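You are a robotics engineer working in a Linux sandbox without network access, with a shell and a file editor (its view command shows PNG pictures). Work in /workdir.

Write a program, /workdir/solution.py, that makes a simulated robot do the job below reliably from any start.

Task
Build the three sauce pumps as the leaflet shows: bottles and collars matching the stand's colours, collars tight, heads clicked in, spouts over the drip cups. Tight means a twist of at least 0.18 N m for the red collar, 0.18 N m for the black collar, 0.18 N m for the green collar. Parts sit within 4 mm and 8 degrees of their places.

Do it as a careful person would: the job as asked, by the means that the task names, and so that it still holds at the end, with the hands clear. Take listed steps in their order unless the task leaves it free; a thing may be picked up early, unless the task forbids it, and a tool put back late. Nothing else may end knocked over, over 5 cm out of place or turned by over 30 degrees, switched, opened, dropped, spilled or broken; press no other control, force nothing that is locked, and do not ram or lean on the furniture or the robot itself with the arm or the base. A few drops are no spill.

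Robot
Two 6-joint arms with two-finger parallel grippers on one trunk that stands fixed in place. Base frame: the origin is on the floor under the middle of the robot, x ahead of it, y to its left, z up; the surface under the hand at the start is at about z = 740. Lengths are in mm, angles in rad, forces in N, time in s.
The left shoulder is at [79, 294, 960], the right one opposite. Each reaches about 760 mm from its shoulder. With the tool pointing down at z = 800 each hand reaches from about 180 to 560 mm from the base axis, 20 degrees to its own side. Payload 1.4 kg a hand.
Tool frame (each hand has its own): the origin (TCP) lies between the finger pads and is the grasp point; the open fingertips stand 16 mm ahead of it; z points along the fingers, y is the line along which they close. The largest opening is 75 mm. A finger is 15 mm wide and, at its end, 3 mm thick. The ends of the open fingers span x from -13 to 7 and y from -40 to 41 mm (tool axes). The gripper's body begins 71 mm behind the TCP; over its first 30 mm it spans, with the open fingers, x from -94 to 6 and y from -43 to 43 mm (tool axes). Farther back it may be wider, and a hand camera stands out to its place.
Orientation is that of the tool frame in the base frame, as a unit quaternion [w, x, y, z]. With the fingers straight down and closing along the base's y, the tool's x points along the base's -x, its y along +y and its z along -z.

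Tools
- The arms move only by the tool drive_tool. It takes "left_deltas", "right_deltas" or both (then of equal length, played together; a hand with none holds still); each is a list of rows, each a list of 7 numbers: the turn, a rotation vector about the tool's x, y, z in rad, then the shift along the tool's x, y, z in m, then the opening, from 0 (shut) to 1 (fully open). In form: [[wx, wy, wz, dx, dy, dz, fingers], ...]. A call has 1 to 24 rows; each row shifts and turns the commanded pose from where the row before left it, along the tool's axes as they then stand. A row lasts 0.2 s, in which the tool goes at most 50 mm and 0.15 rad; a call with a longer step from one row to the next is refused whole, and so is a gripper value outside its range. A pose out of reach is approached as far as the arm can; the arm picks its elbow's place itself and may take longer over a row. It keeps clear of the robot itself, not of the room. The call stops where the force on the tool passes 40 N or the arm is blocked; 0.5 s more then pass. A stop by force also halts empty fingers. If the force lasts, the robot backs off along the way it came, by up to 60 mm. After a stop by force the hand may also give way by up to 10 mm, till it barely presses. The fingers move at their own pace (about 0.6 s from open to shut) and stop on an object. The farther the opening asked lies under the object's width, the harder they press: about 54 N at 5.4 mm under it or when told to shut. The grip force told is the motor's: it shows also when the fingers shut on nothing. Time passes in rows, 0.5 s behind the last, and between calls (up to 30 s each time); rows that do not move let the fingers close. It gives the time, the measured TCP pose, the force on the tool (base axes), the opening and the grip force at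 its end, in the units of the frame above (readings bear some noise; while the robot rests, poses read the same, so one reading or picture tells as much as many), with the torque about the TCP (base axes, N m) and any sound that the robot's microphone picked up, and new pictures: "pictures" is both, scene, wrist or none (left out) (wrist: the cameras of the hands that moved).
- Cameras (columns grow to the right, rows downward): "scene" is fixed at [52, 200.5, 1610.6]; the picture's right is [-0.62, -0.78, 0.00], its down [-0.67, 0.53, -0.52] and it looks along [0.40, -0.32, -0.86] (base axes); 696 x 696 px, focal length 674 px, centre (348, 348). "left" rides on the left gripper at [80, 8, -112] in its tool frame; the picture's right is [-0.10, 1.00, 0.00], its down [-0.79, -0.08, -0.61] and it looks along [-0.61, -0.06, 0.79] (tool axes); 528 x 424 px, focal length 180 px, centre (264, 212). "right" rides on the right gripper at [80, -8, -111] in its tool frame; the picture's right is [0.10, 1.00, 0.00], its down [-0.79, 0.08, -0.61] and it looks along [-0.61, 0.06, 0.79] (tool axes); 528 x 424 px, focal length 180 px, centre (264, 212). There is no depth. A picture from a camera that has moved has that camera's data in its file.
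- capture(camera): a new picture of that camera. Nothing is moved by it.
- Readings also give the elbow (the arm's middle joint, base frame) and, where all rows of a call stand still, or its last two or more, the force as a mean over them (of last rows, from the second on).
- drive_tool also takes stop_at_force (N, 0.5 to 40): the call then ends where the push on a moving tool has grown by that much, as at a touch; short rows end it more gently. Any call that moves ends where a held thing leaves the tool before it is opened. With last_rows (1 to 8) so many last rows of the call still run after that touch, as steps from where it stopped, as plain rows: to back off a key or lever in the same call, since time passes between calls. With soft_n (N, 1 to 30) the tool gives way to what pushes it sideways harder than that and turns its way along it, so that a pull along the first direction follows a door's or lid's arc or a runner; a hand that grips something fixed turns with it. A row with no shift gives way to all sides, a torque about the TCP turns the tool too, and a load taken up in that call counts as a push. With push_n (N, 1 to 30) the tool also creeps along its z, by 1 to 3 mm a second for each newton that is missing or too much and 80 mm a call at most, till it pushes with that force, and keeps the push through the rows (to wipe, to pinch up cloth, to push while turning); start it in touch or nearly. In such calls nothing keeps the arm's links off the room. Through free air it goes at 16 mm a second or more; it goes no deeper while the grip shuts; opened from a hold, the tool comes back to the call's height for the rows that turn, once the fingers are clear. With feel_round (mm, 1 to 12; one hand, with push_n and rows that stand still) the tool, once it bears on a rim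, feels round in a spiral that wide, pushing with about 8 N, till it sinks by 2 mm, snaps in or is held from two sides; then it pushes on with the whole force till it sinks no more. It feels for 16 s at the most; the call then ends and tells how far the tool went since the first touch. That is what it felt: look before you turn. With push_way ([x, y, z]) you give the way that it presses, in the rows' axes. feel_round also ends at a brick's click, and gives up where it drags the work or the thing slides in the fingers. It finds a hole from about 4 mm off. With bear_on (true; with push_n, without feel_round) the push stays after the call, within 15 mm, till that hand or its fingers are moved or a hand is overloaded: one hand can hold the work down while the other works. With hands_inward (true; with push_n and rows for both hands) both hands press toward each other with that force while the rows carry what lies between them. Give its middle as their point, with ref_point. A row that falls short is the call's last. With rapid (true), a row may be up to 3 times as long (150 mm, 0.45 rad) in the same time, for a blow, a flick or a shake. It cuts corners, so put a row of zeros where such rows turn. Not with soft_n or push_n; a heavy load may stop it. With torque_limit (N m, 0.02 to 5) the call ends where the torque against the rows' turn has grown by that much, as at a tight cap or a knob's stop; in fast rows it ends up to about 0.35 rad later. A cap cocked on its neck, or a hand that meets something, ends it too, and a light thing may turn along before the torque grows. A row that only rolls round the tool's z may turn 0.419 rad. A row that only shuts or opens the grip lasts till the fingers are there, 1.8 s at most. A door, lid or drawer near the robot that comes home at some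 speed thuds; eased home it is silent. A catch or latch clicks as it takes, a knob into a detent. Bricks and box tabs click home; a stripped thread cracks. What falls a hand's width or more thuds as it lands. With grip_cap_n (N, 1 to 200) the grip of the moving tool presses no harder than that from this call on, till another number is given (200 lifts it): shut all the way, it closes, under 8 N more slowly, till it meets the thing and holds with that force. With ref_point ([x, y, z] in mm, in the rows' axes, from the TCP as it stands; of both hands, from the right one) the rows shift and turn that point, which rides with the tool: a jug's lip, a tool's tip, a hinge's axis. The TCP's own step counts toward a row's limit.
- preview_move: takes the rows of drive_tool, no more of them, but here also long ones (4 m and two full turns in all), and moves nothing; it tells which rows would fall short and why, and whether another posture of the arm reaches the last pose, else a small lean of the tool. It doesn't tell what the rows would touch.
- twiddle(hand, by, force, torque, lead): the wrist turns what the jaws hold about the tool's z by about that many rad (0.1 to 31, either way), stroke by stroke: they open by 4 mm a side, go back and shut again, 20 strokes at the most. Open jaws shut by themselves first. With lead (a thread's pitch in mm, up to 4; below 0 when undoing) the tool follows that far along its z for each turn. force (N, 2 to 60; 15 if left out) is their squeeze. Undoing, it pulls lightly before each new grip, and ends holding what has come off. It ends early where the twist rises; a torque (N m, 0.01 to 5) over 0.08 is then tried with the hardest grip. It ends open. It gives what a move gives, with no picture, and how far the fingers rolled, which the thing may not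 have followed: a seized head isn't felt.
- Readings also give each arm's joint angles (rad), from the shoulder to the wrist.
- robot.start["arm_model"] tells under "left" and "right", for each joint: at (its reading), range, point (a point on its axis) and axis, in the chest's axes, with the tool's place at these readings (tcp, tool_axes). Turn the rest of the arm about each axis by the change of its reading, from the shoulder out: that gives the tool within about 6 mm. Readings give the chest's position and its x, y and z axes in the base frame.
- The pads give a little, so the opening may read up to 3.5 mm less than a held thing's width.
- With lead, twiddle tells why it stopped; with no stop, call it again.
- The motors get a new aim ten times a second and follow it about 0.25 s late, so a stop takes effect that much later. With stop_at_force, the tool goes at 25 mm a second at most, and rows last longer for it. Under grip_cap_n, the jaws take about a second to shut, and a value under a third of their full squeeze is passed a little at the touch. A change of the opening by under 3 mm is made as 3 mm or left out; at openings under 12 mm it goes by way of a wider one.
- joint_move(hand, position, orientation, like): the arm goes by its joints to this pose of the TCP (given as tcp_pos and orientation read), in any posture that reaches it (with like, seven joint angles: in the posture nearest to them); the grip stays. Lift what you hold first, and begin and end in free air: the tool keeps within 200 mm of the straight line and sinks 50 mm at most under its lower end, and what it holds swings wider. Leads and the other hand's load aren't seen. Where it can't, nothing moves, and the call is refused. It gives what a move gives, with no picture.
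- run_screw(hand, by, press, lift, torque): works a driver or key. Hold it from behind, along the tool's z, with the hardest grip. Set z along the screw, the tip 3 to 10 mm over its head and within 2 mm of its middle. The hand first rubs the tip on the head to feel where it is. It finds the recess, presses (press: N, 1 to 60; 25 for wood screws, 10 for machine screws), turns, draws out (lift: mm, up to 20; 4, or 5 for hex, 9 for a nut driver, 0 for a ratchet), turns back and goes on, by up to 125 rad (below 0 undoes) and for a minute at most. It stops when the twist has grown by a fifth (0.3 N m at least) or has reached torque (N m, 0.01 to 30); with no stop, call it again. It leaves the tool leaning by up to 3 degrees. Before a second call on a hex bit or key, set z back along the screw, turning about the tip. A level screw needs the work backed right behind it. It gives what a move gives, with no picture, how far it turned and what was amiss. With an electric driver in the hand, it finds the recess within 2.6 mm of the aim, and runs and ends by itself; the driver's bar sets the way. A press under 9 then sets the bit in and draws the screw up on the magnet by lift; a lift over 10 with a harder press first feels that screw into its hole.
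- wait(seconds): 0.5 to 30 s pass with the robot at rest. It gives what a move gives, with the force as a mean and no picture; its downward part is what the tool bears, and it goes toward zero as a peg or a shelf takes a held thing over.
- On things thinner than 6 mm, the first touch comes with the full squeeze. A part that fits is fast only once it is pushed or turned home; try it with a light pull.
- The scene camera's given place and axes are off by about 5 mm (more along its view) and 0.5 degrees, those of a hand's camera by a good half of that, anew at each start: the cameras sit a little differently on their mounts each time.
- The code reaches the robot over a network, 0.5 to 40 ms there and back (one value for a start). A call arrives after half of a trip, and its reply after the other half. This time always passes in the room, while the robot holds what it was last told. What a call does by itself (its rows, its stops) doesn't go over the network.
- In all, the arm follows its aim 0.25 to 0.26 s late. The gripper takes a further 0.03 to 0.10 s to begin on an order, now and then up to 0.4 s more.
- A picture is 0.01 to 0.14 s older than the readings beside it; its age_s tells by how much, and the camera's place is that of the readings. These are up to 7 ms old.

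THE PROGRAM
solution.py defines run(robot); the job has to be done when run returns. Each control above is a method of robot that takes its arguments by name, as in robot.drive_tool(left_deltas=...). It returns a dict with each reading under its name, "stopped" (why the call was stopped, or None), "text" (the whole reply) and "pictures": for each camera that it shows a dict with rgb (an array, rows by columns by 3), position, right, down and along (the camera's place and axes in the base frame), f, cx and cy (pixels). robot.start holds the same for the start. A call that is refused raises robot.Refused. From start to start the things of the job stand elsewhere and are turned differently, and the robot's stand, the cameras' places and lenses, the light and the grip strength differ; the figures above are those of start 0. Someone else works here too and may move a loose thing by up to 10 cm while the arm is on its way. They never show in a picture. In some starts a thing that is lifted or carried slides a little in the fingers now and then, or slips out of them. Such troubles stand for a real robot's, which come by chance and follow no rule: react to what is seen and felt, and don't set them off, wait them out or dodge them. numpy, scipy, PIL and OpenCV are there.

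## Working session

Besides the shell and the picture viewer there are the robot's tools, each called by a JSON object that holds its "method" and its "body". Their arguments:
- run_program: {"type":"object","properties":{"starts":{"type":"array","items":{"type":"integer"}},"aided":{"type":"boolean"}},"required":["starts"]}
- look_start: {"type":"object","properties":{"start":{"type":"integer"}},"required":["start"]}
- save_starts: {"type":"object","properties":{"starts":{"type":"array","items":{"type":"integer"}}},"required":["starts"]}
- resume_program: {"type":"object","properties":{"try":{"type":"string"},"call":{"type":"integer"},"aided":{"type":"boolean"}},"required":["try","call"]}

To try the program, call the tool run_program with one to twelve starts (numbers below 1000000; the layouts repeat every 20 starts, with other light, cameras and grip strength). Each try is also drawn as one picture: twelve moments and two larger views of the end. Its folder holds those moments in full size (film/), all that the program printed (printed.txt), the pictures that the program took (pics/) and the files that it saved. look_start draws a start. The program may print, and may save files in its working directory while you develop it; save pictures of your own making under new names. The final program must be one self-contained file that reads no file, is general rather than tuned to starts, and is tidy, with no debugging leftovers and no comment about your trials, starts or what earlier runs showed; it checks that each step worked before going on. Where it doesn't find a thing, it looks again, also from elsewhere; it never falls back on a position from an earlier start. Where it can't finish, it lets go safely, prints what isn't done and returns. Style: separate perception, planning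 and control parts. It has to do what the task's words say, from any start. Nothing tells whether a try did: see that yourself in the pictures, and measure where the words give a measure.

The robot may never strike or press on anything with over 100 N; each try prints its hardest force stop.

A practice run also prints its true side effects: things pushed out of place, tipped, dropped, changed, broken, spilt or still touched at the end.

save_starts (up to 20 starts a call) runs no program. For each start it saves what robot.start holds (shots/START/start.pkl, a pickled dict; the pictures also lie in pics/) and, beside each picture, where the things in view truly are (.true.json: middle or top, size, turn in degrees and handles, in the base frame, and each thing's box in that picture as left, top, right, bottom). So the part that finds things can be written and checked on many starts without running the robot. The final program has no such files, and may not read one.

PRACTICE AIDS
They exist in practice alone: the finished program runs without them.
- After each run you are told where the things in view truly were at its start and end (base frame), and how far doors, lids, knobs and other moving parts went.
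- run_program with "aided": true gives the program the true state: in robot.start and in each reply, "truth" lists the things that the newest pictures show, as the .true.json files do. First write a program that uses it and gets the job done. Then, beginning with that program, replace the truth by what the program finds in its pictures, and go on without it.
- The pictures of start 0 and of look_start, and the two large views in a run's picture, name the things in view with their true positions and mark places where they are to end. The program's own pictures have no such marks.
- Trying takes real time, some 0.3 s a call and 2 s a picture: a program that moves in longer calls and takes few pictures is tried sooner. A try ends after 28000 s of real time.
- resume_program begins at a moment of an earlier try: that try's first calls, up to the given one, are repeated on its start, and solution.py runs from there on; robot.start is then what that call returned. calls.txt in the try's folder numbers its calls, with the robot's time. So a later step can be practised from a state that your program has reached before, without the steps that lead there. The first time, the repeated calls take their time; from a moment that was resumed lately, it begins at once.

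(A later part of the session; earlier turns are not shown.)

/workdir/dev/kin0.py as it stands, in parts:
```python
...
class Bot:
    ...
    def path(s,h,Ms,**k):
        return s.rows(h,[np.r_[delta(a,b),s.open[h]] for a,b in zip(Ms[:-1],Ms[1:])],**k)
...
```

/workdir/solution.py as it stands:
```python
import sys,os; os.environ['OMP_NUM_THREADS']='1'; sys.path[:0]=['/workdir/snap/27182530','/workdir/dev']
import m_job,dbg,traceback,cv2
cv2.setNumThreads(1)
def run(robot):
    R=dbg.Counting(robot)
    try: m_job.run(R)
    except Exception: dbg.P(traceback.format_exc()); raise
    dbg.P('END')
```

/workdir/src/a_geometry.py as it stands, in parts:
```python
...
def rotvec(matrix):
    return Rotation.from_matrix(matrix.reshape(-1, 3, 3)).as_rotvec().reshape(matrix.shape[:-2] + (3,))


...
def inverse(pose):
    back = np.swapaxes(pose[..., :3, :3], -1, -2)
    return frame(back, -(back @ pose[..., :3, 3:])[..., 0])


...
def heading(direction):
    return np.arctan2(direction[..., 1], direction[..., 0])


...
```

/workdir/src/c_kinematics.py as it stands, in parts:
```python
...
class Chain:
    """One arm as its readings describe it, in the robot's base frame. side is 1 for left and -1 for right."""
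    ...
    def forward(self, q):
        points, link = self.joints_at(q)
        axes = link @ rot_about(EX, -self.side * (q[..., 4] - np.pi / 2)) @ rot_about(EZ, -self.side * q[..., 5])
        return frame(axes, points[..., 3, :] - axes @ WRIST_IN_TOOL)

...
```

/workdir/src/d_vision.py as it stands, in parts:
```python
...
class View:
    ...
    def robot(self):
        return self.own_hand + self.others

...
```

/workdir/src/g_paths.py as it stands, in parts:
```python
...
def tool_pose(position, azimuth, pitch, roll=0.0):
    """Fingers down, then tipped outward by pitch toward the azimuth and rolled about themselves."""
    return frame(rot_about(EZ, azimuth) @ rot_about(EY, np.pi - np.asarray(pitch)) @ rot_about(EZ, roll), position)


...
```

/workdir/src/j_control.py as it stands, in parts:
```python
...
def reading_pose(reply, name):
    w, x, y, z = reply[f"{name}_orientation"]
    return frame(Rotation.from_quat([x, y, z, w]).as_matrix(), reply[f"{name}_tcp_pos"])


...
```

```bash
cd /workdir; cat src/l_skills.py src/m_job.py
```

```text
from k_looking import *

# ======================================================================================================================
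# Control: handling the parts
# ======================================================================================================================

GRIP_FORCE = {"drip cup": 12, "bottle": 45, "tube": 45, "collar": 45, "spring": 25, "head": 45}
TIGHT_TWIST, SCREW_GRIPS, CLICK_PUSHES = 0.3, (28, 45), (17, 23, 30)


class Hands:
    def __init__(self, lookout):
        self.lookout, self.control, self.world, self.random = lookout, lookout.control, lookout.world, lookout.random
        self.failed_grips = []

    def router(self, part, goals, ignoring=()):
        return Router(self.world, part, goals, self.random, self.failed_grips, ignoring)

    def holder(self, part):
        return next((arm for arm in self.world.arms if arm.held is part), None)

    def _find_again(self, part, fit):
        if fit.support < 0.28:
            self.world.forget(part)
            raise Setback(f"the {part.kind} is not where it was", part.middle)

    def _pinch(self, arm, part, width, force):
        self.control.shut(arm, force)
        P('  shut', arm.opening, width, self.control.reply[arm.name + '_grasp_force'])  #dbg
        if not width - 4.5 < arm.opening < width + 2.5:
            raise Setback(f"the fingers have missed the {part.kind}", part.middle)

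    def take(self, part, hold, leeway):
        """Lifts a part; gives False, leaving it alone, if a close look shows it more than leeway off the plan."""
        arm, control, world = hold.arm, self.control, self.world
        planned = Part(part.kind, hold.part_pose)
        part.pose, grip = planned.pose, inverse(planned.pose) @ hold.tool
        site = apply(inverse(planned.pose), hold.site)
        self.failed_grips.append(hold.tool)
        control.set_fingers(arm, hold.opening)
        control.go(arm, arm.readings_for(shift(hold.hand_way) @ hold.tool))
        views = [self.lookout.look_from_above(), self.lookout.look(arm, part)][::-1]
        self._find_again(part, refit_resting(world, part, views, 4 * DEG, 2.5, may_flip=True))
        P('  truth', tell_truth(part))  #dbg
        if farthest_shift(planned, part.pose) > leeway:
            self.failed_grips.pop()
            return False
        control.settle(arm, shift(0.85 * hold.hand_way) @ part.pose @ grip, 2.0, 1)
        control.glide(arm, part.pose @ grip, 9)
        refit_resting(world, part, [self.lookout.look(arm, part)])
        P('  at grip', pose_step(arm.tool, part.pose @ grip) * D6, control.force(arm))  #dbg
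        if gap_between(arm.tool, part.pose @ grip)[0] > 7:
            raise Setback(f"the way to the {part.kind} is blocked", part.middle)
        control.settle(arm, part.pose @ grip, 1.5, 1)
        in_hand, level = inverse(arm.tool) @ part.pose, apply(part.pose, site)[2]
        in_hand = turned(in_hand, rot_between(in_hand[:3, :3] @ grip[:3, 1], EY), apply(in_hand, site))
        self._pinch(arm, part, hold.width, GRIP_FORCE[part.kind.name])
        arm.held, arm.site, arm.held_width = part, site, arm.opening
        arm.in_hand = shift(-apply(in_hand, site)[1] * EY) @ in_hand
        view = self.lookout.look(arm)
        refit_held(world, arm, view)
        set_depth(arm, view, site, level)
        control.glide(arm, shift(hold.part_way) @ arm.tool)
        notice_slip(world, arm, self.lookout.look(arm))
        self.failed_grips.pop()
        return True

    def bring(self, hold):
        """Carries the held part to the upper end of the straight way to a berth; gives False if it slid on the way."""
        arm = hold.arm
        self.control.go(arm, arm.readings_for(shift(hold.part_way) @ hold.tool))
        return not notice_slip(self.world, arm, self.lookout.look(arm))

    def _let_go(self, hold):
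        """Opens the hand, draws it back and gives views of what it has left."""
        arm, part = hold.arm, hold.arm.held
        self.control.press(arm, 1, 2)
        self.control.release(arm, hold.opening)
        self.control.glide(arm, shift(hold.hand_way) @ arm.tool)
        return [self.lookout.look_from_above(), self.lookout.look(arm, part)][::-1]

    def put_down(self, hold):
        arm, part = hold.arm, hold.arm.held
        self.control.settle(arm, shift(hold.part_way) @ hold.tool, 2.0, 1)
        self.control.glide(arm, shift(5 * EZ) @ hold.tool)
        self.control.sink(arm, 11)
        views = self._let_go(hold)
        part.pose = laid_to_rest(part.kind, shift(-part.kind.hover(part.pose) * EZ) @ part.pose)
        self._find_again(part, refit_resting(self.world, part, views, 6 * DEG, 4))

    def carry(self, router):
        """Brings the router's part above one of its goals, by way of other grips if need be; gives the hold there."""
        part, leeway = router.part, 5
        for _ in range(9):
            arm = self.holder(part)
            cost, holds = router.plan_leaving(arm) if arm else router.plan_taking()
            P('PLAN', 'leave' if arm else 'take', part.kind, part.middle, cost, *map(describe, holds))  #dbg
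            if not holds:
                break
            if not arm:
                leeway = 5 if self.take(part, holds[0], leeway) else 12
            elif self.bring(holds[0]):
                if holds[0].berth in router.goals:
                    return holds[0]
                self.put_down(holds[0])
        raise Setback(f"no way for the {part.kind}")

    def set_aside(self, part, away_from=None):
        self.put_down(self.carry(self.router(part, []).aim_at_free_places(away_from)))

    def _sight(self, arm, stack, mouth):
        """Finds a pump's parts one by one, from where the held part does not hide them."""
        tool = plan_sighting(self.world, arm, self.lookout.last_view[arm], stack, mouth)
        if tool is not None:
            self.control.glide(arm, tool)
        view = self.lookout.look(arm, *stack)
        track_stack(self.world, stack, view, mouth[2])
        for part in stack[::-1]:
            pivot = on_axis(mouth[2] - part.pose[2, 3]) if part is stack[0] else part.shape.centre
            refit_seated(self.world, part, [view], pivot, 0.7)
        snap(view, [arm.held, *stack], self.world.all_but(None), 'sight', mouth, 60, 5)  #dbg

    def _aim(self, arm, colour, offset):
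        """Steers the held part's tip to an offset from its mouth, by sight."""
        part, name = arm.held, arm.held.kind.name
        fitting, stack, tip = FITTINGS[name], self.world.stack(name, colour), on_axis(FITTINGS[name].tip)
        for gain in (1, 1, 0.7, 0.7):
            goal = tool_over(arm, tip, self.world.spot(name, colour, fitting.mouth) + offset)
            self.control.glide(arm, blend(arm.tool, goal, gain))
            view = self.lookout.glance(arm) if stack else self.lookout.look(arm)
            if stack:
                track_stack(self.world, stack, view, fitting.mouth)
            miss = self.world.spot(name, colour, fitting.mouth) + offset - apply(part.pose, tip)
            P('  miss', miss, np.degrees(part.pose[:2, 2]))  #dbg
            if norm(miss[:2]) < 0.2 + 0.35 * fitting.play and angle_between(part.pose[:3, 2], EZ) < 1.5 * DEG:
                break
        snap(view, [part, *stack], self.world.all_but(None), 'aim', apply(part.pose, tip), 50, 6)  #dbg

    def insert(self, hold, colour):
        """Puts the held part into its pump: it aims, feels whether the tip goes in, and aims anew if not."""
        arm, part, control, world = hold.arm, hold.arm.held, self.control, self.world
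        name = part.kind.name
        fitting, stack, tip = FITTINGS[name], world.stack(name, colour), on_axis(FITTINGS[name].tip)
        depth = fitting.mouth - fitting.tip - hold.berth.pose[2, 3]

        def entered():
            return fitting.mouth - apply(part.pose, tip)[2]

        if fitting.play < 1:
            self._sight(arm, stack, world.spot(name, colour, fitting.mouth))
        if fitting.tip:
            control.glide(arm, tool_over(arm, np.zeros(3), world.spot(name, colour, fitting.mouth + 7)))
        around = circle_points(3 * EZ, EZ, 0.8 + 0.6 * fitting.play, 6)[0][[0, 3, 1, 4, 2, 5]]
        for offset in (5 * EZ, 3 * EZ, *around):
            self._aim(arm, colour, offset)
            control.sink(arm, 10 - entered())
            P('  ENTERED', entered(), 'of', depth, tell_truth(part))  #dbg
            if entered() > min(6.5, depth - 5):
                break
            view = self.lookout.glance(arm)
            if not notice_slip(world, arm, view):
                set_depth(arm, view, tip, fitting.mouth - 0.5)
            control.glide(arm, shift(5 * EZ) @ arm.tool)
        else:
            control.glide(arm, shift(20 * EZ) @ arm.tool)
            raise Setback(f"the {part.kind} does not go in")
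        if entered() > 6.5:
            control.sink(arm, depth + 3 - entered())
        P('  DOWN', entered(), 'of', depth)  #dbg
        views = self._let_go(hold)
        part.station = colour
        self.confirm(part, views)

    def confirm(self, part, views):
        """Makes sure that a part sits in its pump, by more views if these leave a doubt."""
        if sits_right(self.world, part, views):
            return
        views = self.lookout.look_around(part.middle + 15 * STAR, 2, part.middle[2] + np.array([70, 150]))
        if not views or not sits_right(self.world, part, views):
            part.station, part.fast = None, False
            raise Setback(f"the {part.kind} does not sit right", part.middle)

    def _close_in(self, part, height, width, angle):
        """Brings open fingers about a seated part, so that they can turn it; gives the stroke."""
        stroke = plan_stroke(self.world, part, apply(part.pose, on_axis(height)), width, angle)
        if stroke is None:
            raise Setback(f"no grip turns the {part.kind}")
        arm, centre = stroke.arm, apply(part.pose, on_axis(height))
        P('STROKE', arm.name, np.degrees([angle, stroke.angle, np.arccos(-stroke.grip[2, 2])]))  #dbg
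        self.control.set_fingers(arm, stroke.opening)
        self.control.go(arm, arm.readings_for(shift(centre + stroke.hand_way) @ stroke.grip))
        self._track(part, height, self.lookout.look(arm, part))
        self.control.glide(arm, shift(apply(part.pose, on_axis(height))) @ stroke.grip, 10)
        return stroke

    def _track(self, part, height, view):
        stack = self.world.stack(part.kind.name, part.station)
        refit_seated(self.world, part, [view], on_axis(height), along=stack)
        if part.kind is HEAD:
            refit_seated(self.world, part, [view], on_axis(height), 0.5)
        snap(view, [part, *stack], self.world.all_but(None), 'track', part.middle)  #dbg

    def _grip_axis(self, part, height, width, stroke, force):
        self._track(part, height, self.lookout.glance(stroke.arm))
        self.control.settle(stroke.arm, shift(apply(part.pose, on_axis(height))) @ stroke.grip, 1.5, 1)
        self._pinch(stroke.arm, part, width, force)

    def _draw_back(self, part, stroke):
        self.control.glide(stroke.arm, shift(stroke.hand_way) @ stroke.arm.tool)
        self.confirm(part, [self.lookout.look(stroke.arm, part), self.lookout.look_from_above()])

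    def tighten(self, collar):
        """Screws a collar down till the twist, less that of a stroke with open fingers, shows it tight.

        The grip is only so hard that the fingers slip before the thread can come to harm.
        """
        control, height, width = self.control, COLLAR_HEIGHT / 2 + 1, 2 * COLLAR_RADIUS
        stroke = self._close_in(collar, height, width, -4 * np.pi)
        arm, count = stroke.arm, int(abs(stroke.angle) / (36 * DEG)) + 1
        piece, idle, twists, swung = stroke.angle / count, [], [0.0, 0.0], count
        for _ in range(count):
            control.swing(arm, collar.middle, piece)
            idle.append(control.twist(arm))
        while min(twists[-2:]) < TIGHT_TWIST:
            turns = (len(twists) - 2) * abs(piece) / (2 * np.pi)
            if turns > 3.5:
                raise Setback(f"the {collar.kind} does not get tight")
            control.swing(arm, collar.middle, -swung * piece)
            self._grip_axis(collar, height, width, stroke, SCREW_GRIPS[turns > 2.4])
            for swung, friction in enumerate(idle, 1):
                control.swing(arm, collar.middle, piece, **control.downward(arm, LIGHT_PUSH))
                twists.append(control.twist(arm) - friction)
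                collar.pose[2, 3] = max(TIGHT_LEVEL, collar.pose[2, 3] + THREAD_PITCH * piece / (2 * np.pi))
                if min(twists[-2:]) >= TIGHT_TWIST:
                    break
            P('  twists', np.array(twists[-swung:]) * 100, 'idle', np.array(idle) * 100, 'turned', np.degrees((len(twists) - 2) * piece), 'z', arm.tool[2, 3], control.force(arm))  #dbg
            control.release(arm, stroke.opening)
        control.swing(arm, collar.middle, -swung * piece)
        collar.fast = True
        self._draw_back(collar, stroke)

    def click_in(self, head):
        """Turns a head's spout over its cup, then pushes the head home."""
        control, height, width = self.control, (STEM_HEIGHT + HEAD_HEIGHT) / 2 + 1, 2 * KNOB_RADIUS
        for _ in range(4):
            stroke = self._close_in(head, height, width, spout_miss(head))
            arm, swung = stroke.arm, 0.0
            self._grip_axis(head, height, width, stroke, GRIP_FORCE["head"])
            self._track(head, height, self.lookout.glance(arm))
            for _ in range(3):
                low, high = sorted((0, stroke.angle))
                angle, centre = np.clip(spout_miss(head), low - swung - 0.1, high - swung + 0.1), head.pose[:3, 3]
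                P('  spout', np.degrees([spout_miss(head), angle]))  #dbg
                if abs(angle) < 1.5 * DEG:
                    break
                control.swing(arm, centre, angle)
                head.pose, swung = turned(head.pose, rot(angle * EZ), centre), swung + angle
                self._track(head, height, self.lookout.look(arm, head))
            head.fast = abs(spout_miss(head)) < 4 * DEG and self._push_home(arm)
            control.release(arm, stroke.opening)
            stroke.hand_way = rot(swung * EZ) @ stroke.hand_way
            self._draw_back(head, stroke)
            head.fast = head.fast and abs(spout_miss(head)) < 6 * DEG
            if head.fast:
                return
        raise Setback("the head does not click in")

    def _push_home(self, arm):
        for force in CLICK_PUSHES:
            before = arm.tool[2, 3]  #dbg
            self.control.press(arm, force, 8)
            clicked = self.control.heard_click()
            P('  push', force, clicked, before - arm.tool[2, 3], self.control.force(arm))  #dbg
            if clicked:
                break
        self.control.press(arm, 1, 8)
        P('  relaxed', before - arm.tool[2, 3], self.control.force(arm))  #dbg
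        return clicked

    def come_free(self):
        """After a setback: opens an empty hand a little, and takes each hand up and away from what it may touch."""
        for arm in self.world.arms:
            if joint_way(arm.q, HOME) > 60:
                self.control.rest(arm)
                if not arm.held and self.control.fingers[arm] == 0:
                    self.control.release(arm, arm.opening + 10)
                self.control.follow(arm, plan_retreat(Space(self.world, arm)), 15)
from l_skills import *

# ======================================================================================================================
# The job
# ======================================================================================================================

MOST_SETBACKS = 7


class Job:
    def __init__(self, robot):
        first = robot.start["pictures"]["scene"]
        self.world = World(find_board(View(first, picture_pose(first))))
        self.control = Controller(robot, self.world)
        self.lookout = Lookout(self.control, np.random.default_rng(0))
        self.hands = Hands(self.lookout)
        self.setbacks = Counter()

    def undone(self):
        """The name and the pump of each part that is not done, in the leaflet's order."""
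        parts = {task: self.world.seated(*task) for task in itertools.product(FITTINGS, STATION_Y)}
        return [(name, colour) for (name, colour), part in parts.items()
                if part is None or (name in ("collar", "head") and not part.fast)]

    def next_task(self):
        """Within a step, the pump that is farthest from the parts comes first, and one that gave trouble last."""
        undone = self.undone()
        given_up = {colour for name, colour in undone if self.setbacks[name, colour] >= MOST_SETBACKS}
        tasks = [task for task in undone if task[1] not in given_up]
        tasks = [task for task in tasks if task[0] == tasks[0][0]]
        side = sum(np.sign(part.middle[1]) for part in self.world.loose() if tasks and part.kind.name == tasks[0][0])
        return min(tasks, key=lambda task: (self.setbacks[task] // 2, side * STATION_Y[task[1]]), default=None)

    def choose(self, name, colour):
        """A router for the part that is best put in next."""
        def suits(part):
            return part.kind.name == name and part.kind.colour in ("", colour) and part.station is None

        def router_for(part, ignoring=()):
            return self.hands.router(part, berths_in_pump(self.world, part, colour), ignoring)

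        for part in [arm.held for arm in self.world.arms if arm.held]:
            if suits(part) and self.setbacks[name, colour] % 2:
                return router_for(part)
            self.hands.set_aside(part)
        if not any(map(suits, self.world.parts)):
            self.lookout.search()
        parts, plans = sorted(filter(suits, self.world.parts), key=lambda part: part.middle[0] - 3 * part.middle[2]), []
        for router in map(router_for, parts):
            plans.append((router.plan_taking()[0], router))
            if plans[-1][0] < REGRASP_COST:
                break
        cost, router = min(plans, key=lambda plan: plan[0], default=(NO_WAY, None))
        if cost < NO_WAY:
            return router
        for part in parts:
            for other in self.world.loose():
                if other is not part and other.distance(apply(part.pose, part.skin), 70).min() < 70:
                    if router_for(part, [other]).plan_taking()[0] < NO_WAY:
                        self.hands.set_aside(other, part.middle)
                        return router_for(part)
        raise Setback(f"no {name} can be taken", parts[0].middle if parts else None)

    def do(self, name, colour):
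        part = self.world.seated(name, colour)
        P('TASK', name, colour, 'fasten' if part else 'place')  #dbg
        if part is None:
            self.hands.insert(self.hands.carry(self.choose(name, colour)), colour)
        elif name == "collar":
            self.hands.tighten(part)
        else:
            self.hands.click_in(part)

    def recover(self, setback):
        """Gets the hands clear and takes stock where the trouble was; a part that is lost meanwhile is looked for too."""
        for _ in range(3):
            P('SETBACK', setback, setback.place)  #dbg
            try:
                self.hands.come_free()
                if setback.place is not None and not any(arm.held for arm in self.world.arms):
                    self.lookout.search(setback.place)
                return
            except Setback as further:
                setback = setback if further.place is None else further

    def build(self):
        while task := self.next_task():
            checkpoint(self, task)  #dbg
            try:
                self.do(*task)
            except Setback as setback:
                self.setbacks[task] += 1
                self.recover(setback)

    def audit(self):
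        """Looks over the stand once more; what has got out of place counts as not done."""
        shown = [part for part in self.world.parts if part.station and part.kind in (CUP, HEAD)]
        if shown:
            views = self.lookout.look_around(np.array([part.middle for part in shown]), 2, (220, 290))
            for part in shown:
                try:
                    self.hands.confirm(part, best_views(views, part, 2) + [self.lookout.look_from_above()])
                except Setback as setback:
                    self.recover(setback)
                part.fast = part.fast and abs(spout_miss(part)) < 6 * DEG

    def finish(self):
        """Leaves nothing in the hands, and the hands clear."""
        for arm in self.world.arms:
            for _ in range(3):
                try:
                    if arm.held:
                        self.hands.set_aside(arm.held)
                    self.control.park(arm)
                    break
                except Setback as setback:
                    self.recover(Setback(str(setback)))

    def run(self):
        self.lookout.survey()
        self.complete()

    def complete(self):
        for _ in range(3):
            self.build()
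            self.audit()
            if self.next_task() is None:
                break
        self.finish()
        for name, colour in self.undone():
            print(f"Not done: the {name} of the {colour} pump.")
        if not self.undone():
            print("All three pumps are built.")


def run(robot):
    Job(robot).run()
```

```bash
cd /workdir; cat src/f_detect.py; ls dev; cat dev/mk.py dev/dbg.py
```

```text
from e_world import *

# ======================================================================================================================
# Perception: finding the loose things
# ======================================================================================================================


STAR = np.array([way for way in itertools.product((-1, 0, 1), repeat=3) if any(way)], float)


def ramp(value, low, high):
    return np.clip((value - low) / (high - low), 0, 1)


def blurred(image, sigma):
    return cv2.GaussianBlur(np.asarray(image, np.float32), (0, 0), sigma)


def find_leaflet(views):
    """The leaflet as a body, from the step in brightness along its outline; None if it does not show."""
    t = np.linspace(-0.92, 0.92, 12)
    u, v = np.r_[t, t, -1 + 0 * t, 1 + 0 * t], np.r_[0 * t, 1 + 0 * t, 0.5 + t / 2, 0.5 + t / 2]
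    outward = np.repeat([[0, -1], [0, 1], [-1, 0], [1, 0]], len(t), 0) / (LEAFLET_HALF, LEAFLET_LENGTH)
    pairs = np.vstack([leaflet_face(*(np.c_[u, v] + way * outward).T) for way in (-8, 8)])
    paper = []
    for view in views:
        level = cv2.morphologyEx(np.log(view.balanced().min(-1) + 10), cv2.MORPH_CLOSE, np.ones((5, 5)))
        paper.append(np.where(view.covered(view.robot + FIXTURE, 3), np.nan, blurred(level, 1)).astype(np.float32))

    def score(places):
        points, total = apply(upright(np.c_[places[:, :2], np.full(len(places), TABLE_Z)], places[:, 2]), pairs), 0
        for view, level in zip(views, paper):
            pixels, depth = view.project(points)
            inner, outer = np.split(np.where(view.inside(pixels, depth), sample(level, pixels), np.nan), 2, 1)
            total = total + np.nansum(np.clip(inner - outer, -0.05, 0.15), 1)
        return total

    grid = np.stack(np.meshgrid(np.arange(140.0, 320, 8), np.arange(-330.0, 331, 8), np.arange(-0.5, 0.51, 0.04)), -1)
    grid = grid.reshape(-1, 3)
    best = grid[np.concatenate([score(part) for part in np.array_split(grid, 8)]).argmax()]
    leaflet = Body(leaflet_shape(), upright((best[0], best[1], TABLE_Z), best[2]))
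    fit = fit_body(views, leaflet, FIXTURE, np.diag(np.r_[3e-4, 3e-4, 0.03, 8, 8, 0.1] ** 2), (5, 3, 1.5, 1))
    return Body(leaflet.shape, fit.pose) if fit.support > 0.4 and fit.count > 40 else None


def render(view, bodies, step=2):
    """Depth and material of these bodies and the table, at every step-th pixel."""
    rows, columns = np.mgrid[:view.size[1] // step, :view.size[0] // step]
    rays = view.rays(np.c_[columns.ravel(), rows.ravel()] * step + (step - 1) / 2)
    covered = view.covered(bodies, 1)[::step, ::step][:rows.shape[0], :rows.shape[1]].ravel()
    depth, material = np.full(len(rays), np.inf), np.zeros(len(rays), int)
    depth[covered], material[covered], _ = first_hits(bodies, view.eye, rays[covered])
    return depth.reshape(rows.shape), material.reshape(rows.shape)


def local_level(image, weight, sigma):
    """The smooth level of an image among the weighted pixels; small things that stand out are left out of it."""
    small, weight = (cv2.resize(a.astype(np.float32), None, fx=0.25, fy=0.25, interpolation=cv2.INTER_AREA)
                     for a in (image * weight, weight))
    small, trust = small / np.maximum(weight, 1e-6), weight
    for tolerance in (0.12, 0.06, 0.04):
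        level = blurred(small * trust, sigma / 4) / np.maximum(blurred(trust, sigma / 4), 1e-6)
        trust = weight / (1 + ((small - level) / tolerance) ** 4)
    return cv2.resize(level, image.shape[::-1], interpolation=cv2.INTER_LINEAR)


class Evidence:
    """For each material and each pixel of a view: whether a part of it shows there (-1 to 1), and how much that says."""

    def __init__(self, view, bodies):
        self.view = view
        depth, behind = render(view, bodies)
        self.depth, self.behind = (cv2.resize(a, tuple(view.size), interpolation=cv2.INTER_NEAREST)
                                   for a in (np.minimum(depth, 1e4).astype(np.float32), behind.astype(np.uint8)))
        self.free = ~view.covered(view.robot, 3)
        self.on_table = self.depth > 9e3
        red, green, blue = cv2.split(np.log(blurred(view.balanced(), 0.7) + 6))
        self.warm, self.yellow, light = red - green, green - blue, (red + green + blue) / 3
        board = (self.behind == BROWN) & self.free & (np.abs(self.warm - 0.3) < 0.15)
        self.light = light - (np.percentile(light[board], 70) if board.sum() > 300 else 4.6)
        self.neutral = 1 - ramp(np.hypot(self.warm, self.yellow), 0.14, 0.26)

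    def near(self, mask, pixels):
        return cv2.dilate(mask.astype(np.uint8), np.ones((2 * pixels + 1,) * 2, np.uint8)) > 0

    def _coloured(self, material):
        if material == YELLOW:
            return ramp(self.yellow, 0.45, 0.7) * (1 - ramp(self.warm, 0.45, 0.6)) * ramp(self.warm, -0.1, 0.05)
        return ramp(self.warm, 0.5, 0.75) if material == RED else ramp(-self.warm, 0.15, 0.35)

    def _black(self):
        share = (1 - ramp(np.hypot(self.warm, self.yellow) + 0.12 * self.light, 0.12, 0.24)) * ramp(-self.light, -0.1, 0.3)
        return share, np.where((self.behind == GREY) & ~self.on_table & (share > 0.3), 0.1, 1)

    def _white(self):
        table = self.on_table & self.free & (self.neutral > 0.5) & (self.light > -0.1)
        tint = self.warm + self.yellow
        stands_out = self.light - local_level(self.light, table, 14) + tint - local_level(tint, table, 20)
        on_board = self.neutral * ramp(self.light, -0.25, 0.1)
        share = np.where(self.on_table, self.neutral * (0.3 * ramp(np.abs(stands_out), 0.03, 0.1) +
                                                        0.7 * ramp(stands_out, 0.03, 0.12)), on_board)
        unclear = self.near(self.on_table, 1) & self.near(~self.on_table, 1) | (self.behind == GREY) & ~self.on_table
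        return share, np.where(unclear & (self.neutral > 0.5), 0, np.where(self.on_table, 0.6, 1))

    def _coil(self):
        level = self.view.balanced().mean(-1)
        speckle = blurred(np.abs(level - cv2.medianBlur(level, 5)), 1.0)
        plain = self.free & ((self.behind == BROWN) | self.on_table)
        speckle = speckle / max(np.median(speckle[plain]), 0.25)
        borders = cv2.morphologyEx(self.behind, cv2.MORPH_GRADIENT, np.ones((5, 5), np.uint8)) > 0
        greyer = 1 - ramp(self.warm + self.yellow, 0.25, 0.5)
        share = np.where(self.on_table, 1, greyer) * ramp(speckle, 1.4, 3.2)
        return share, np.where((borders | ~plain) & (share > 0.3), 0.03, 1)

    def votes(self, material):
        """Weighted vote, weight and depth of what is known, as the channels of one image."""
        if material in (RED, GREEN, YELLOW):
            share, weight = self._coloured(material), 1.0
        else:
            share, weight = {BLACK: self._black, WHITE: self._white, COIL: self._coil}[material]()
        unclear = self.near(self.behind == material, 1) | self.near((self.behind == PAPER) | (self.behind == UNKNOWN), 3)
        weight = weight * self.free * np.where(unclear, share < 0.3, 1)
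        weight = weight * (1 - 0.7 * sum(self._coloured(m) for m in (RED, GREEN, YELLOW) if m != material).clip(0, 1))
        return cv2.merge([np.asarray(a, np.float32) for a in ((2 * share - 1) * weight, weight, self.depth)])


def vote(evidence, images, points):
    """How much the views agree that a table of points lies within parts, from -1 to 1."""
    total = np.zeros(points.shape[:-1] + (2,), np.float32)
    for seen, image in zip(evidence, images):
        view = seen.view
        local = cv2.transform(points, inverse(view.pose)[:3].astype(np.float32))
        depth = np.maximum(local[..., 2], 1)
        pixels = local[..., :2] * (np.float32(view.focal) / depth)[..., None] + view.centre.astype(np.float32)
        found = cv2.remap(image, pixels, None, cv2.INTER_NEAREST)
        sharpness = (depth > 15) * (depth < found[..., 2] + 3) / (1 + (depth / np.float32(1.6 * view.focal)) ** 2)
        total += found[..., :2] * sharpness[..., None]
    return total[..., 0] / (total[..., 1] + 0.35)


class Cloud:
    """The votes of some views for one material, on a grid over a part of the room."""

    def __init__(self, evidence, material, low, high, step):
        self.low, self.step = np.asarray(low, float), step
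        self.points = np.stack(np.meshgrid(*[np.arange(a, b, step, dtype=np.float32) for a, b in zip(low, high)],
                                           indexing="ij"), -1)
        table = self.points.reshape(len(self.points), -1, 3)
        self.values = vote(evidence, [seen.votes(material) for seen in evidence], table).reshape(self.points.shape[:3])

    def at(self, points):
        places = np.moveaxis((points - self.low) / self.step, -1, 0)
        return ndimage.map_coordinates(self.values, places, order=1, cval=-1.0)

    def clear(self, body, margin):
        """Takes the votes out of and around a body."""
        corners = (apply(body.pose, body.shape.corners) - self.low) / self.step
        block = tuple(slice(max(int(a) - 3, 0), max(int(b) + 4, 0)) for a, b in zip(corners.min(0), corners.max(0)))
        values = self.values[block]
        distance = body.distance(self.points[block].reshape(-1, 3), margin + 1).reshape(values.shape)
        values[distance < margin] = np.minimum(values[distance < margin], 0)
        values[distance < -1.5] = -1

    def peaks(self, size, count):
        smooth = ndimage.gaussian_filter(self.values, 0.45 * size / self.step, mode="constant", cval=-1)
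        found = np.nonzero((smooth == ndimage.maximum_filter(smooth, 5)) & (smooth > 0.02))
        return self.points[found][np.argsort(-smooth[found])[:count]].astype(float)

    def likeness(self, kind, poses):
        """How well a part at each pose fills the votes, stands out from them, and could lie still."""
        filled = self.at(apply(poses, kind.core)).mean(-1) - np.maximum(self.at(apply(poses, kind.halo)), 0).mean(-1)
        resting = np.exp(40 * (kind.nearest_rest(poses)[..., 2] - 1))
        resting = resting * np.where(poses[..., 2, 2] > 0.9, 2 if kind.stands else 1, 1)
        return filled + 0.08 * resting - 0.02 * np.clip(np.abs(kind.hover(poses)) - 1, 0, 8)

    def matches(self, kind, peak, random):
        """The few poses about a peak at which a part of this kind is most likely, with their likeness."""
        turns = Rotation.random(400 if kind.turns == 0 else 1500, random).as_matrix()
        poses = frame(turns, peak - turns @ kind.anchor)
        poses = np.concatenate([poses, shift(-kind.hover(poses)[:, None] * EZ) @ poses])
        poses, found = poses[np.argsort(-self.likeness(kind, poses))[:200]], []
        while len(poses) and len(found) < 4:
            pose = poses[0]
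            unlike = poses[:, :3, 2] @ pose[:3, 2] < 0.7
            poses = poses[unlike | (poses[:, :3, 0] @ pose[:3, 0] < 0.7) & (kind.turns == 1)]
            for scale in 0.75 ** np.arange(9):
                steps = np.vstack([np.zeros(6), random.normal(size=(50, 6))]) * scale * np.repeat([0.22, 5], 3)
                trials = pose @ shift(kind.anchor) @ frame(rot(steps[:, :3]), steps[:, 3:]) @ shift(-kind.anchor)
                likeness = self.likeness(kind, trials)
                pose = trials[likeness.argmax()]
            found.append((likeness.max(), kind, pose))
        return found


def find_heaps(world, views, low, high):
    """Bodies about what is coloured and too big to be a part, such as a cloth."""
    scene, heaps = world.bodies(), []
    evidence = [Evidence(view, scene) for view in views]
    clouds = [Cloud(evidence, material, low, high, 8.0) for material in (RED, GREEN, YELLOW)]
    labels, count = ndimage.label(ndimage.binary_opening(np.max([cloud.values for cloud in clouds], 0) > 0.3))
    for points in (clouds[0].points[labels == k + 1] for k in range(count)):
        if len(points) > 800:
            shape, cells = Shape(UNKNOWN), np.floor(points[:, :2] / 64)
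            for cell in np.unique(cells, axis=0):
                inside = points[(cells == cell).all(1)]
                inside = np.vstack([inside, inside * (1, 1, 0) + TABLE_Z * EZ])
                outer = inside[np.unique((inside @ unit(STAR).T).argmax(0))]
                shape.hull(*[outer + 5 * way for way in np.vstack([np.eye(3), -np.eye(3)])])
            heaps.append(Body(shape.finish(), np.eye(4)))
    return heaps


def best_views(views, body, count):
    """The views that show the most of a body."""
    def worth(view):
        pixels, depth = view.project(body.middle)
        shown = view.inside(pixels, depth, -30) and len(Edges(view, [body], FIXTURE + [body]))
        return shown * view.focal / (abs(depth) + 100)

    worths = np.array([worth(view) for view in views])
    return [views[k] for k in np.argsort(-worths)[:count] if worths[k] > 0]


def laid_to_rest(kind, pose):
    """The nearest pose at which the part lies still on the ground, or stands plumb in a holder."""
    pose = turned(pose, rot_between(kind.nearest_rest(pose), EZ), apply(pose, kind.anchor))
    hover = kind.hover(pose)
    return shift(-hover * EZ) @ pose if hover < 4 else pose


def flipped(kind, pose):
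    return turned(pose, rot(np.pi * pose[:3, 0]), apply(pose, kind.shape.centre))


def fit_part(views, part, scene, turn, way, widths):
    """The best fit near the part's pose; one at rest is preferred to a free one that is hardly better."""
    free = fit_body(views, part, scene, spread(turn, way), widths)
    resting = laid_to_rest(part.kind, free.pose)
    if gap_between(resting, free.pose)[1] > 2.5 * turn:
        return free
    level = fit_body(views, Body(part.shape, resting), scene, np.diag(np.r_[0.004, 0.004, turn, way, way, 0.4] ** 2),
                     widths[-3:])
    level.support += 0.03
    return max(free, level, key=lambda fit: fit.support)


def find_parts(world, views, wanted, low, high):
    """Adds to the world those of the wanted kinds, all of one material, that the views show."""
    scene, random = world.bodies(), np.random.default_rng(0)
    cloud = Cloud([Evidence(view, scene) for view in views], wanted[0].material, low, high, 4.0)
    for body in scene:
        cloud.clear(body, 0)
    wanted, found = list(wanted), []
    groups = [[option for kind in dict.fromkeys(wanted) for option in cloud.matches(kind, peak, random)]
              for peak in cloud.peaks(wanted[0].thickness, 4 + 2 * len(wanted))]
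    while wanted and groups:
        groups = [sorted(((cloud.likeness(kind, pose), kind, pose) for _, kind, pose in group if kind in wanted),
                         key=lambda option: -option[0]) for group in groups]
        groups = sorted(filter(None, groups), key=lambda group: group[0][0])
        if not groups or groups[-1][0][0] < -0.1:
            break
        rivals = groups.pop()
        rivals = [option[1:] for option in rivals[:4] if option[0] > rivals[0][0] - 0.25]
        if rivals[0][0].turns != 1:
            kind, pose = rivals[0]
            rivals.append((kind, flipped(kind, pose)))
        near, judged = best_views(views, Part(*rivals[0]), 7), []
        for kind, pose in rivals:
            fit = fit_part(near, Part(kind, pose), scene, 0.2, 4, (3, 1.5, 1, 0.7))
            judged.append((2 * fit.support + cloud.likeness(kind, fit.pose), fit, kind))
        merit, fit, kind = max(judged, key=lambda entry: entry[0])
        part = Part(kind, fit.pose)
        part.debug = (merit, fit.support, fit.count, sorted(round(j[0], 2) for j in judged))  #dbg
        doubts = sum(norm(part.middle - place) < 15 for place in world.doubted)
        if merit > 0.95 + 0.15 * doubts and fit.support > 0.3:
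            found.append(part)
            wanted.remove(kind)
            scene.append(part)
            cloud.clear(part, 6)
        else:  #dbg
            world.rejected.append(part)  #dbg
    world.parts += found
    for part in found: P('  found', part.kind, part.middle, 'up', part.pose[2, 2], np.array(part.debug[:2]) * 10, tell_truth(part))  #dbg


def find_missing(world, views, low, high, names=tuple(FITTINGS)):
    """Adds to the world the missing parts, of these names, that the views show between two corners."""
    for name in ("bottle", "drip cup", "collar", "tube", "spring"):
        missing = [kind for kind in world.missing() if kind.name in names]
        missing = [kind for kind in missing if kind.name == name or (name, kind) == ("tube", HEAD)]
        for material in dict.fromkeys(kind.material for kind in missing):
            find_parts(world, views, [kind for kind in missing if kind.material == material], low, high)
__pycache__
arcs.py
cache.py
dbg.py
det.py
dims.py
dv.py
exp.py
fingers.py
fit0.py
fit1.py
g1.pkl
g2.pkl
g3.pkl
g4.pkl
kin0.py
mk.py
mont.py
plan.py
replay.py
show.py
t.py
"""mk.py dev            -> solution.py = one file with debug lines (snapshot of src)
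mk.py resume RUN CALL -> the same, starting from a checkpoint
mk.py final          -> the self-contained program"""
import sys,glob,re
mode=sys.argv[1]; out=[]
for k,f in enumerate(sorted(glob.glob('/workdir/src/*.py'))):
    t=open(f).read()
    if k: t=re.sub(r'^from \w+ import \*\n','',t,count=1)
    if mode=='final': t=''.join(l for l in t.splitlines(True) if not l.rstrip().endswith('#dbg'))
    out.append(t.strip('\n')+'\n')
if mode=='final': text='\n\n'.join(out)
else:
    import os,shutil,time
    d=f"/workdir/snap/{time.strftime('%d%H%M%S')}"; os.makedirs(d); [shutil.copy(f,d) for f in glob.glob('/workdir/src/*.py')]
    text=f"import sys,os; os.environ['OMP_NUM_THREADS']='1'; sys.path[:0]=['{d}','/workdir/dev']\nimport m_job,dbg,traceback,cv2\ncv2.setNumThreads(1)\n"
    body="m_job.run(R)" if mode=='dev' else f"dbg.restore('{glob.glob(f'/workdir/runs/{sys.argv[2]}*')[0]}/cp/{sys.argv[3]}.pkl',R).{sys.argv[4] if len(sys.argv)>4 else 'complete()'}"
    text+=f"def run(robot):\n    R=dbg.Counting(robot)\n    try: {body}\n    except Exception: dbg.P(traceback.format_exc()); raise\n    dbg.P('END')\n"
open(sys.argv[2] if mode=='final' and len(sys.argv)>2 else '/workdir/solution.py','w').write(text)
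"debug helpers for runs"
import pickle,time,os,sys,json
import numpy as np, cv2
np.set_printoptions(precision=1,suppress=True,linewidth=220)
STATE=dict(out=None,calls=0,time=0,n=0)
def P(*a):
    if STATE['out'] is None: STATE['out']=open('out.txt','a')
    print(f"[{STATE['calls']:4d} {STATE['time']:5.0f}s cpu{time.process_time():4.0f}]",*[round(float(x),2) if isinstance(x,(float,np.floating)) else x for x in a],file=STATE['out'],flush=True)
class Counting:
    def __init__(s,robot): s._r=robot; s.last=robot.start; s.truths=[(0,robot.start['truth'])] if robot.start.get('truth') else []; STATE['robot']=s
    def __getattr__(s,k):
        v=getattr(s._r,k)
        if not callable(v) or k=='Refused': return v
        def f(**kw):
            STATE['calls']+=1; r=v(**kw); STATE['time']=r.get('time',STATE['time'])
            if k=='capture' and r.get('truth'): s.truths=s.truths[-25:]+[(STATE['calls'],r['truth'])]
            if k!='capture':
                s.last=r
                with open('replies.txt','a') as o: print(STATE['calls'],k,{a:b for a,b in kw.items() if 'deltas' not in a},'|',' '.join(l for l in r['text'].split('\n') if not l.startswith(('left_','right_','chest','time'))),file=o)
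            return r
        return f
def snap(view,bodies,scene,tag,centre=None,half=70,sc=4):
    from dv import draw,around
    os.makedirs('dbg',exist_ok=True); STATE['n']+=1
    box=around(view,centre,half) if centre is not None else None
    im=draw(view,bodies,scene,sc=sc if box else 1.2,box=box,gamma=.75,r=14)
    cv2.putText(im,f"{STATE['calls']} {tag}",(4,16),0,.5,(255,255,0),1,cv2.LINE_AA)
    cv2.imwrite(f"dbg/{STATE['calls']:04d}_{STATE['n']:03d}_{tag.replace(' ','_')}.jpg",im[...,::-1])
D6=np.repeat([57.3,1],3)
def start_number():
    import re; m=re.search(r'start(\d+)',os.getcwd()); return int(m.group(1)) if m else 0
def describe(h):
    t=h.tool; return f"{h.arm.name[0]}({t[0,3]:.0f},{t[1,3]:.0f},{t[2,3]:.0f} w{h.width:.0f} tilt{np.degrees(np.arccos(-t[2,2])):.0f})"
def tell_truth(p):
    R=STATE.get('robot')
    if R is None or not R.truths: return ''
    from dv import board0
    B=board0(start_number()); T=[(c,t) for c,L in R.truths for t in L if p.kind.name.split()[-1] in t['name'] and p.kind.colour in t['name']]
    last=[x for x in T if x[0]==R.truths[-1][0] and np.linalg.norm(x[1]['centre']-B-p.middle)<25]
    c,t=min(last or T[::-1],key=lambda x:np.linalg.norm(x[1]['centre']-B-p.middle),default=(0,None))
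    return '' if t is None else f"| true-est {np.array(t['centre'])-B-p.middle} tilt {t['tilt']} (est {np.degrees(np.arccos(np.clip(p.pose[2,2],-1,1))):.0f}) yaw {t.get('yaw')} age {STATE['calls']-c}"
def kinds():
    import b_models as m
    return {str(k):k for k in m.KIT}
def checkpoint(job,task):
    import b_models as m
    K=kinds()
    class Pk(pickle.Pickler):
        def persistent_id(s,o):
            if isinstance(o,m.Kind): return ('k',str(o))
            if isinstance(o,m.Shape):
                for n,k in K.items():
                    if k.shape is o: return ('s',n)
                for n,k in enumerate([*m.GRIPPER.fingers,m.GRIPPER.palm,m.GRIPPER.camera]):
                    if k is o: return ('g',n)
            if isinstance(o,Counting): return ('r','')
    job.control.reply={k:v for k,v in job.control.reply.items() if k!='pictures'}
    os.makedirs('cp',exist_ok=True)
    import gzip
    with gzip.open(f"cp/{STATE['calls']}.pkl",'wb',compresslevel=1) as f: Pk(f).dump((job,STATE['calls']))
def restore(path,R=None):
    import b_models as m, gzip
    K=kinds()
    class U(pickle.Unpickler):
        def persistent_load(s,i): return R if i[0]=='r' else K[i[1]] if i[0]=='k' else K[i[1]].shape if i[0]=='s' else [*m.GRIPPER.fingers,m.GRIPPER.palm,m.GRIPPER.camera][i[1]]
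    job,STATE['calls']=U(gzip.open(path,'rb')).load(); return job
```

```bash
cd /workdir; grep -n "robot's body\|out of reach" runs/032_start*/replies.txt | cut -c1-420 | head -20; ls runs/032_start1/cp runs/032_start2/cp runs/032_start5/cp
```

```text
runs/032_start2/replies.txt:31:53 drive_tool {} | right hand out of reach, approached as far as the arm can: row 3 (row 3: the arm would meet the robot's body; short by 16.0 mm and 0.052 rad) right joints allow a turn about the tool's z of: [3.665, -0.524]
runs/032_start2/replies.txt:32:54 drive_tool {} | right hand out of reach, approached as far as the arm can: row 1 (row 1: the arm would meet the robot's body; short by 5.0 mm and 0.017 rad) right joints allow a turn about the tool's z of: [3.665, -0.524]
runs/032_start2/replies.txt:33:57 drive_tool {} | right hand out of reach, approached as far as the arm can: row 1 (row 1: the arm would meet the robot's body; short by 7.0 mm and 0.017 rad) right joints allow a turn about the tool's z of: [3.665, -0.524]
runs/032_start2/replies.txt:34:58 drive_tool {} | right hand out of reach, approached as far as the arm can: row 1 (row 1: the arm would meet the robot's body; short by 7.0 mm and 0.017 rad) right joints allow a turn about the tool's z of: [3.665, -0.524]
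runs/032_start2/replies.txt:322:512 drive_tool {} | right hand out of reach, approached as far as the arm can: row 3 (row 3: the arm would meet the robot's body; short by 4.0 mm and 0.0 rad) right joints allow a turn about the tool's z of: [0.349, 0.0]
runs/032_start2/replies.txt:324:516 drive_tool {} | right hand out of reach, approached as far as the arm can: row 5 (row 5: the arm would meet the robot's body; short by 6.0 mm and 0.122 rad) right joints allow a turn about the tool's z of: [0.524, 0.0]
runs/032_start5/replies.txt:33:57 drive_tool {} | right hand out of reach, approached as far as the arm can: row 4 (row 4: the arm would meet the robot's body; short by 7.0 mm and 0.0 rad) right joints allow a turn about the tool's z of: [1.222, -2.094]
runs/032_start5/replies.txt:47:81 drive_tool {} | right hand out of reach, approached as far as the arm can: row 4 (row 4: the arm would meet the robot's body; short by 8.0 mm and 0.0 rad) right joints allow a turn about the tool's z of: [1.92, -1.396]
runs/032_start5/replies.txt:58:100 drive_tool {} | right hand out of reach, approached as far as the arm can: row 1 (row 1: the arm would meet the robot's body; short by 14.0 mm and 0.105 rad) right joints allow a turn about the tool's z of: [3.84, 0.0]
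runs/032_start5/replies.txt:59:101 drive_tool {} | right hand out of reach, approached as far as the arm can: row 2 (row 2: the arm would meet the robot's body; short by 4.0 mm and 0.035 rad) right joints allow a turn about the tool's z of: [3.84, 0.0]
runs/032_start5/replies.txt:60:104 drive_tool {} | right hand out of reach, approached as far as the arm can: row 1 (row 1: the arm would meet the robot's body; short by 7.0 mm and 0.052 rad) right joints allow a turn about the tool's z of: [3.84, 0.0]
runs/032_start5/replies.txt:61:105 drive_tool {} | right hand out of reach, approached as far as the arm can: row 1 (row 1: the arm would meet the robot's body; short by 8.0 mm and 0.052 rad) right joints allow a turn about the tool's z of: [3.84, 0.0]
runs/032_start1/cp:
101.pkl
103.pkl
105.pkl
51.pkl
67.pkl
69.pkl
71.pkl
73.pkl
75.pkl
77.pkl
79.pkl
81.pkl
83.pkl
85.pkl
87.pkl
89.pkl
91.pkl
93.pkl
95.pkl
97.pkl
99.pkl

runs/032_start2/cp:
107.pkl
136.pkl
169.pkl
196.pkl
222.pkl
248.pkl
276.pkl
306.pkl
329.pkl
344.pkl
346.pkl
385.pkl
492.pkl
50.pkl
503.pkl
553.pkl
76.pkl

runs/032_start5/cp:
123.pkl
149.pkl
175.pkl
202.pkl
229.pkl
255.pkl
291.pkl
320.pkl
350.pkl
364.pkl
406.pkl
426.pkl
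439.pkl
453.pkl
468.pkl
482.pkl
51.pkl
517.pkl
75.pkl
97.pkl
```

```bash
cd /workdir; grep -v "  look\|  sink\|  found" runs/032_start1/out.txt | cut -c1-230 | head -70
```

```text
[  51    80s cpu  36] SURVEY leaflet [210.88  65.94  -9.58] missing
[  51    80s cpu  36] TASK drip cup green place
[  51    80s cpu  36] PLAN take drip cup [-164.79  324.11    9.12] 0.26 r(-170,324,20 w45 tilt24) r(-13,-80,29 w45 tilt10)
[  56   118s cpu  36]   flip 0.73 0.44
[  56   118s cpu  36]   refit drip cup [-1.67 -1.03 -1.13  0.4   0.   -0.95] 78 0.73
[  56   118s cpu  36]   truth | true-est [-1.61  0.89 -0.17] tilt 33 (est 35) yaw 168.0 age 0
[  59   120s cpu  36]   refit drip cup [ 0.46 -0.25  0.33  0.3   0.    1.69] 45 0.62
[  59   120s cpu  36]   at grip [ 0.44 -0.16  0.45 -0.85  1.8   0.21] [-1.9 -4.7  2.3]
[  62   124s cpu  36]   shut 41.9 44.6 13.2
[  63   124s cpu  36]   in hand drip cup [-0.24 -0.08  0.04 -2.53 -0.2  -1.8 ]
[  63   124s cpu  36]   in hand drip cup [ 0.    0.    0.   -0.05  0.    0.07]
[  65   125s cpu  36]   slip? 44 0.55 42 0.65 3.55
[  65   125s cpu  36]   in hand drip cup [-0.47 -0.4   0.08  1.59 -0.04 -3.17]
[  65   125s cpu  37] PLAN leave drip cup [-166.09  323.94   54.36] 1000.0
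[  65   125s cpu  37] SETBACK no way for the drip cup None
[  67   128s cpu  37] TASK drip cup green place
[  67   128s cpu  38] PLAN leave drip cup [-167.13  324.63  125.49] 1000.0
[  67   128s cpu  38] SETBACK no way for the drip cup None
[  69   132s cpu  38] TASK drip cup black place
[  69   132s cpu  39] PLAN leave drip cup [-167.39  323.95  195.61] 1000.0
[  69   132s cpu  39] SETBACK no way for the drip cup None
[  71   136s cpu  39] TASK drip cup black place
[  71   136s cpu  39] PLAN leave drip cup [-166.7   325.39  267.09] 1000.0
[  71   136s cpu  39] SETBACK no way for the drip cup None
[  73   139s cpu  39] TASK drip cup red place
[  73   139s cpu  41] PLAN leave drip cup [-195.37  279.62  312.6 ] 1000.0
[  73   139s cpu  41] SETBACK no way for the drip cup None
[  75   142s cpu  41] TASK drip cup red place
[  75   142s cpu  41] PLAN leave drip cup [-210.37  256.76  332.94] 1000.0
[  75   142s cpu  41] SETBACK no way for the drip cup None
[  77   144s cpu  41] TASK drip cup green place
[  77   144s cpu  43] PLAN leave drip cup [-210.38  256.75  332.84] 1000.0
[  77   144s cpu  43] SETBACK no way for the drip cup None
[  79   147s cpu  43] TASK drip cup green place
[  79   147s cpu  43] PLAN leave drip cup [-210.48  256.75  332.84] 1000.0
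[  79   147s cpu  43] SETBACK no way for the drip cup None
[  81   150s cpu  43] TASK drip cup black place
[  81   150s cpu  44] PLAN leave drip cup [-210.48  256.64  332.85] 1000.0
[  81   150s cpu  44] SETBACK no way for the drip cup None
[  83   152s cpu  44] TASK drip cup black place
[  83   152s cpu  45] PLAN leave drip cup [-210.48  256.65  332.94] 1000.0
[  83   152s cpu  45] SETBACK no way for the drip cup None
[  85   155s cpu  45] TASK drip cup red place
[  85   155s cpu  46] PLAN leave drip cup [-210.57  256.65  332.94] 1000.0
[  85   155s cpu  46] SETBACK no way for the drip cup None
[  87   158s cpu  46] TASK drip cup red place
[  87   158s cpu  47] PLAN leave drip cup [-210.57  256.65  332.94] 1000.0
[  87   158s cpu  47] SETBACK no way for the drip cup None
[  89   160s cpu  47] TASK drip cup green place
[  89   160s cpu  48] PLAN leave drip cup [-210.57  256.55  332.94] 1000.0
[  89   160s cpu  48] SETBACK no way for the drip cup None
[  91   163s cpu  48] TASK drip cup green place
[  91   163s cpu  49] PLAN leave drip cup [-210.57  256.55  333.04] 1000.0
[  91   163s cpu  49] SETBACK no way for the drip cup None
[  93   165s cpu  49] TASK drip cup black place
[  93   165s cpu  50] PLAN leave drip cup [-210.57  256.55  333.04] 1000.0
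[  93   165s cpu  50] SETBACK no way for the drip cup None
[  95   168s cpu  50] TASK drip cup black place
[  95   168s cpu  51] PLAN leave drip cup [-210.57  256.55  333.04] 1000.0
[  95   168s cpu  51] SETBACK no way for the drip cup None
[  97   170s cpu  51] TASK drip cup red place
[  97   170s cpu  52] PLAN leave drip cup [-210.57  256.55  333.04] 1000.0
[  97   170s cpu  52] SETBACK no way for the drip cup None
[  99   173s cpu  52] TASK drip cup red place
[  99   173s cpu  53] PLAN leave drip cup [-210.57  256.56  333.14] 1000.0
[  99   173s cpu  53] SETBACK no way for the drip cup None
[ 101   175s cpu  53] TASK drip cup green place
[ 101   175s cpu  54] PLAN leave drip cup [-210.57  256.46  333.14] 1000.0
[ 101   175s cpu  54] SETBACK no way for the drip cup None
[ 103   178s cpu  54] TASK drip cup black place
```

```bash
cd /workdir; cat > solution.py <<'EOF'
import sys,os,pickle; sys.path[:0]=['/workdir/src','/workdir/dev']
from j_control import *
def run(robot):
    rnd=np.random.default_rng(int(os.getcwd().split('start')[-1])); ch=Chain(-1); out=[]
    T0=reading_pose(robot.start,'right')
    while len(out)<450:
        p=rnd.uniform((150,-480,750),(470,260,1000))
        az=heading(p-ch.root)+rnd.uniform(-1.6,1.6)
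        T=tool_pose(p,az,rnd.uniform(-0.6,1.2),rnd.uniform(-2,2))
        q,st=ch.inverse(T)
        if min((q-JOINT_LOW).min(),(JOINT_HIGH-q).min())<0.04 or q[2]-ELBOW_SET<0.4: continue
        q0=ch.inverse(T0)[0]; ps=ch.forward(np.linspace(q0,q,13)); ps[0]=T0
        loc=inverse(ps[:-1])@ps[1:]
        rows=[[*map(float,rotvec(l[:3,:3])),*map(float,l[:3,3]/1000),1.0] for l in loc]
        try: t=robot.preview_move(right_deltas=rows)['text']
        except robot.Refused as e: t='REF '+str(e)
        out.append((q0,q,t))
    pickle.dump(out,open('probe.pkl','wb'))
    for o in out[:3]: print(o[2][:300])
EOF
```

```text
(no output)
```

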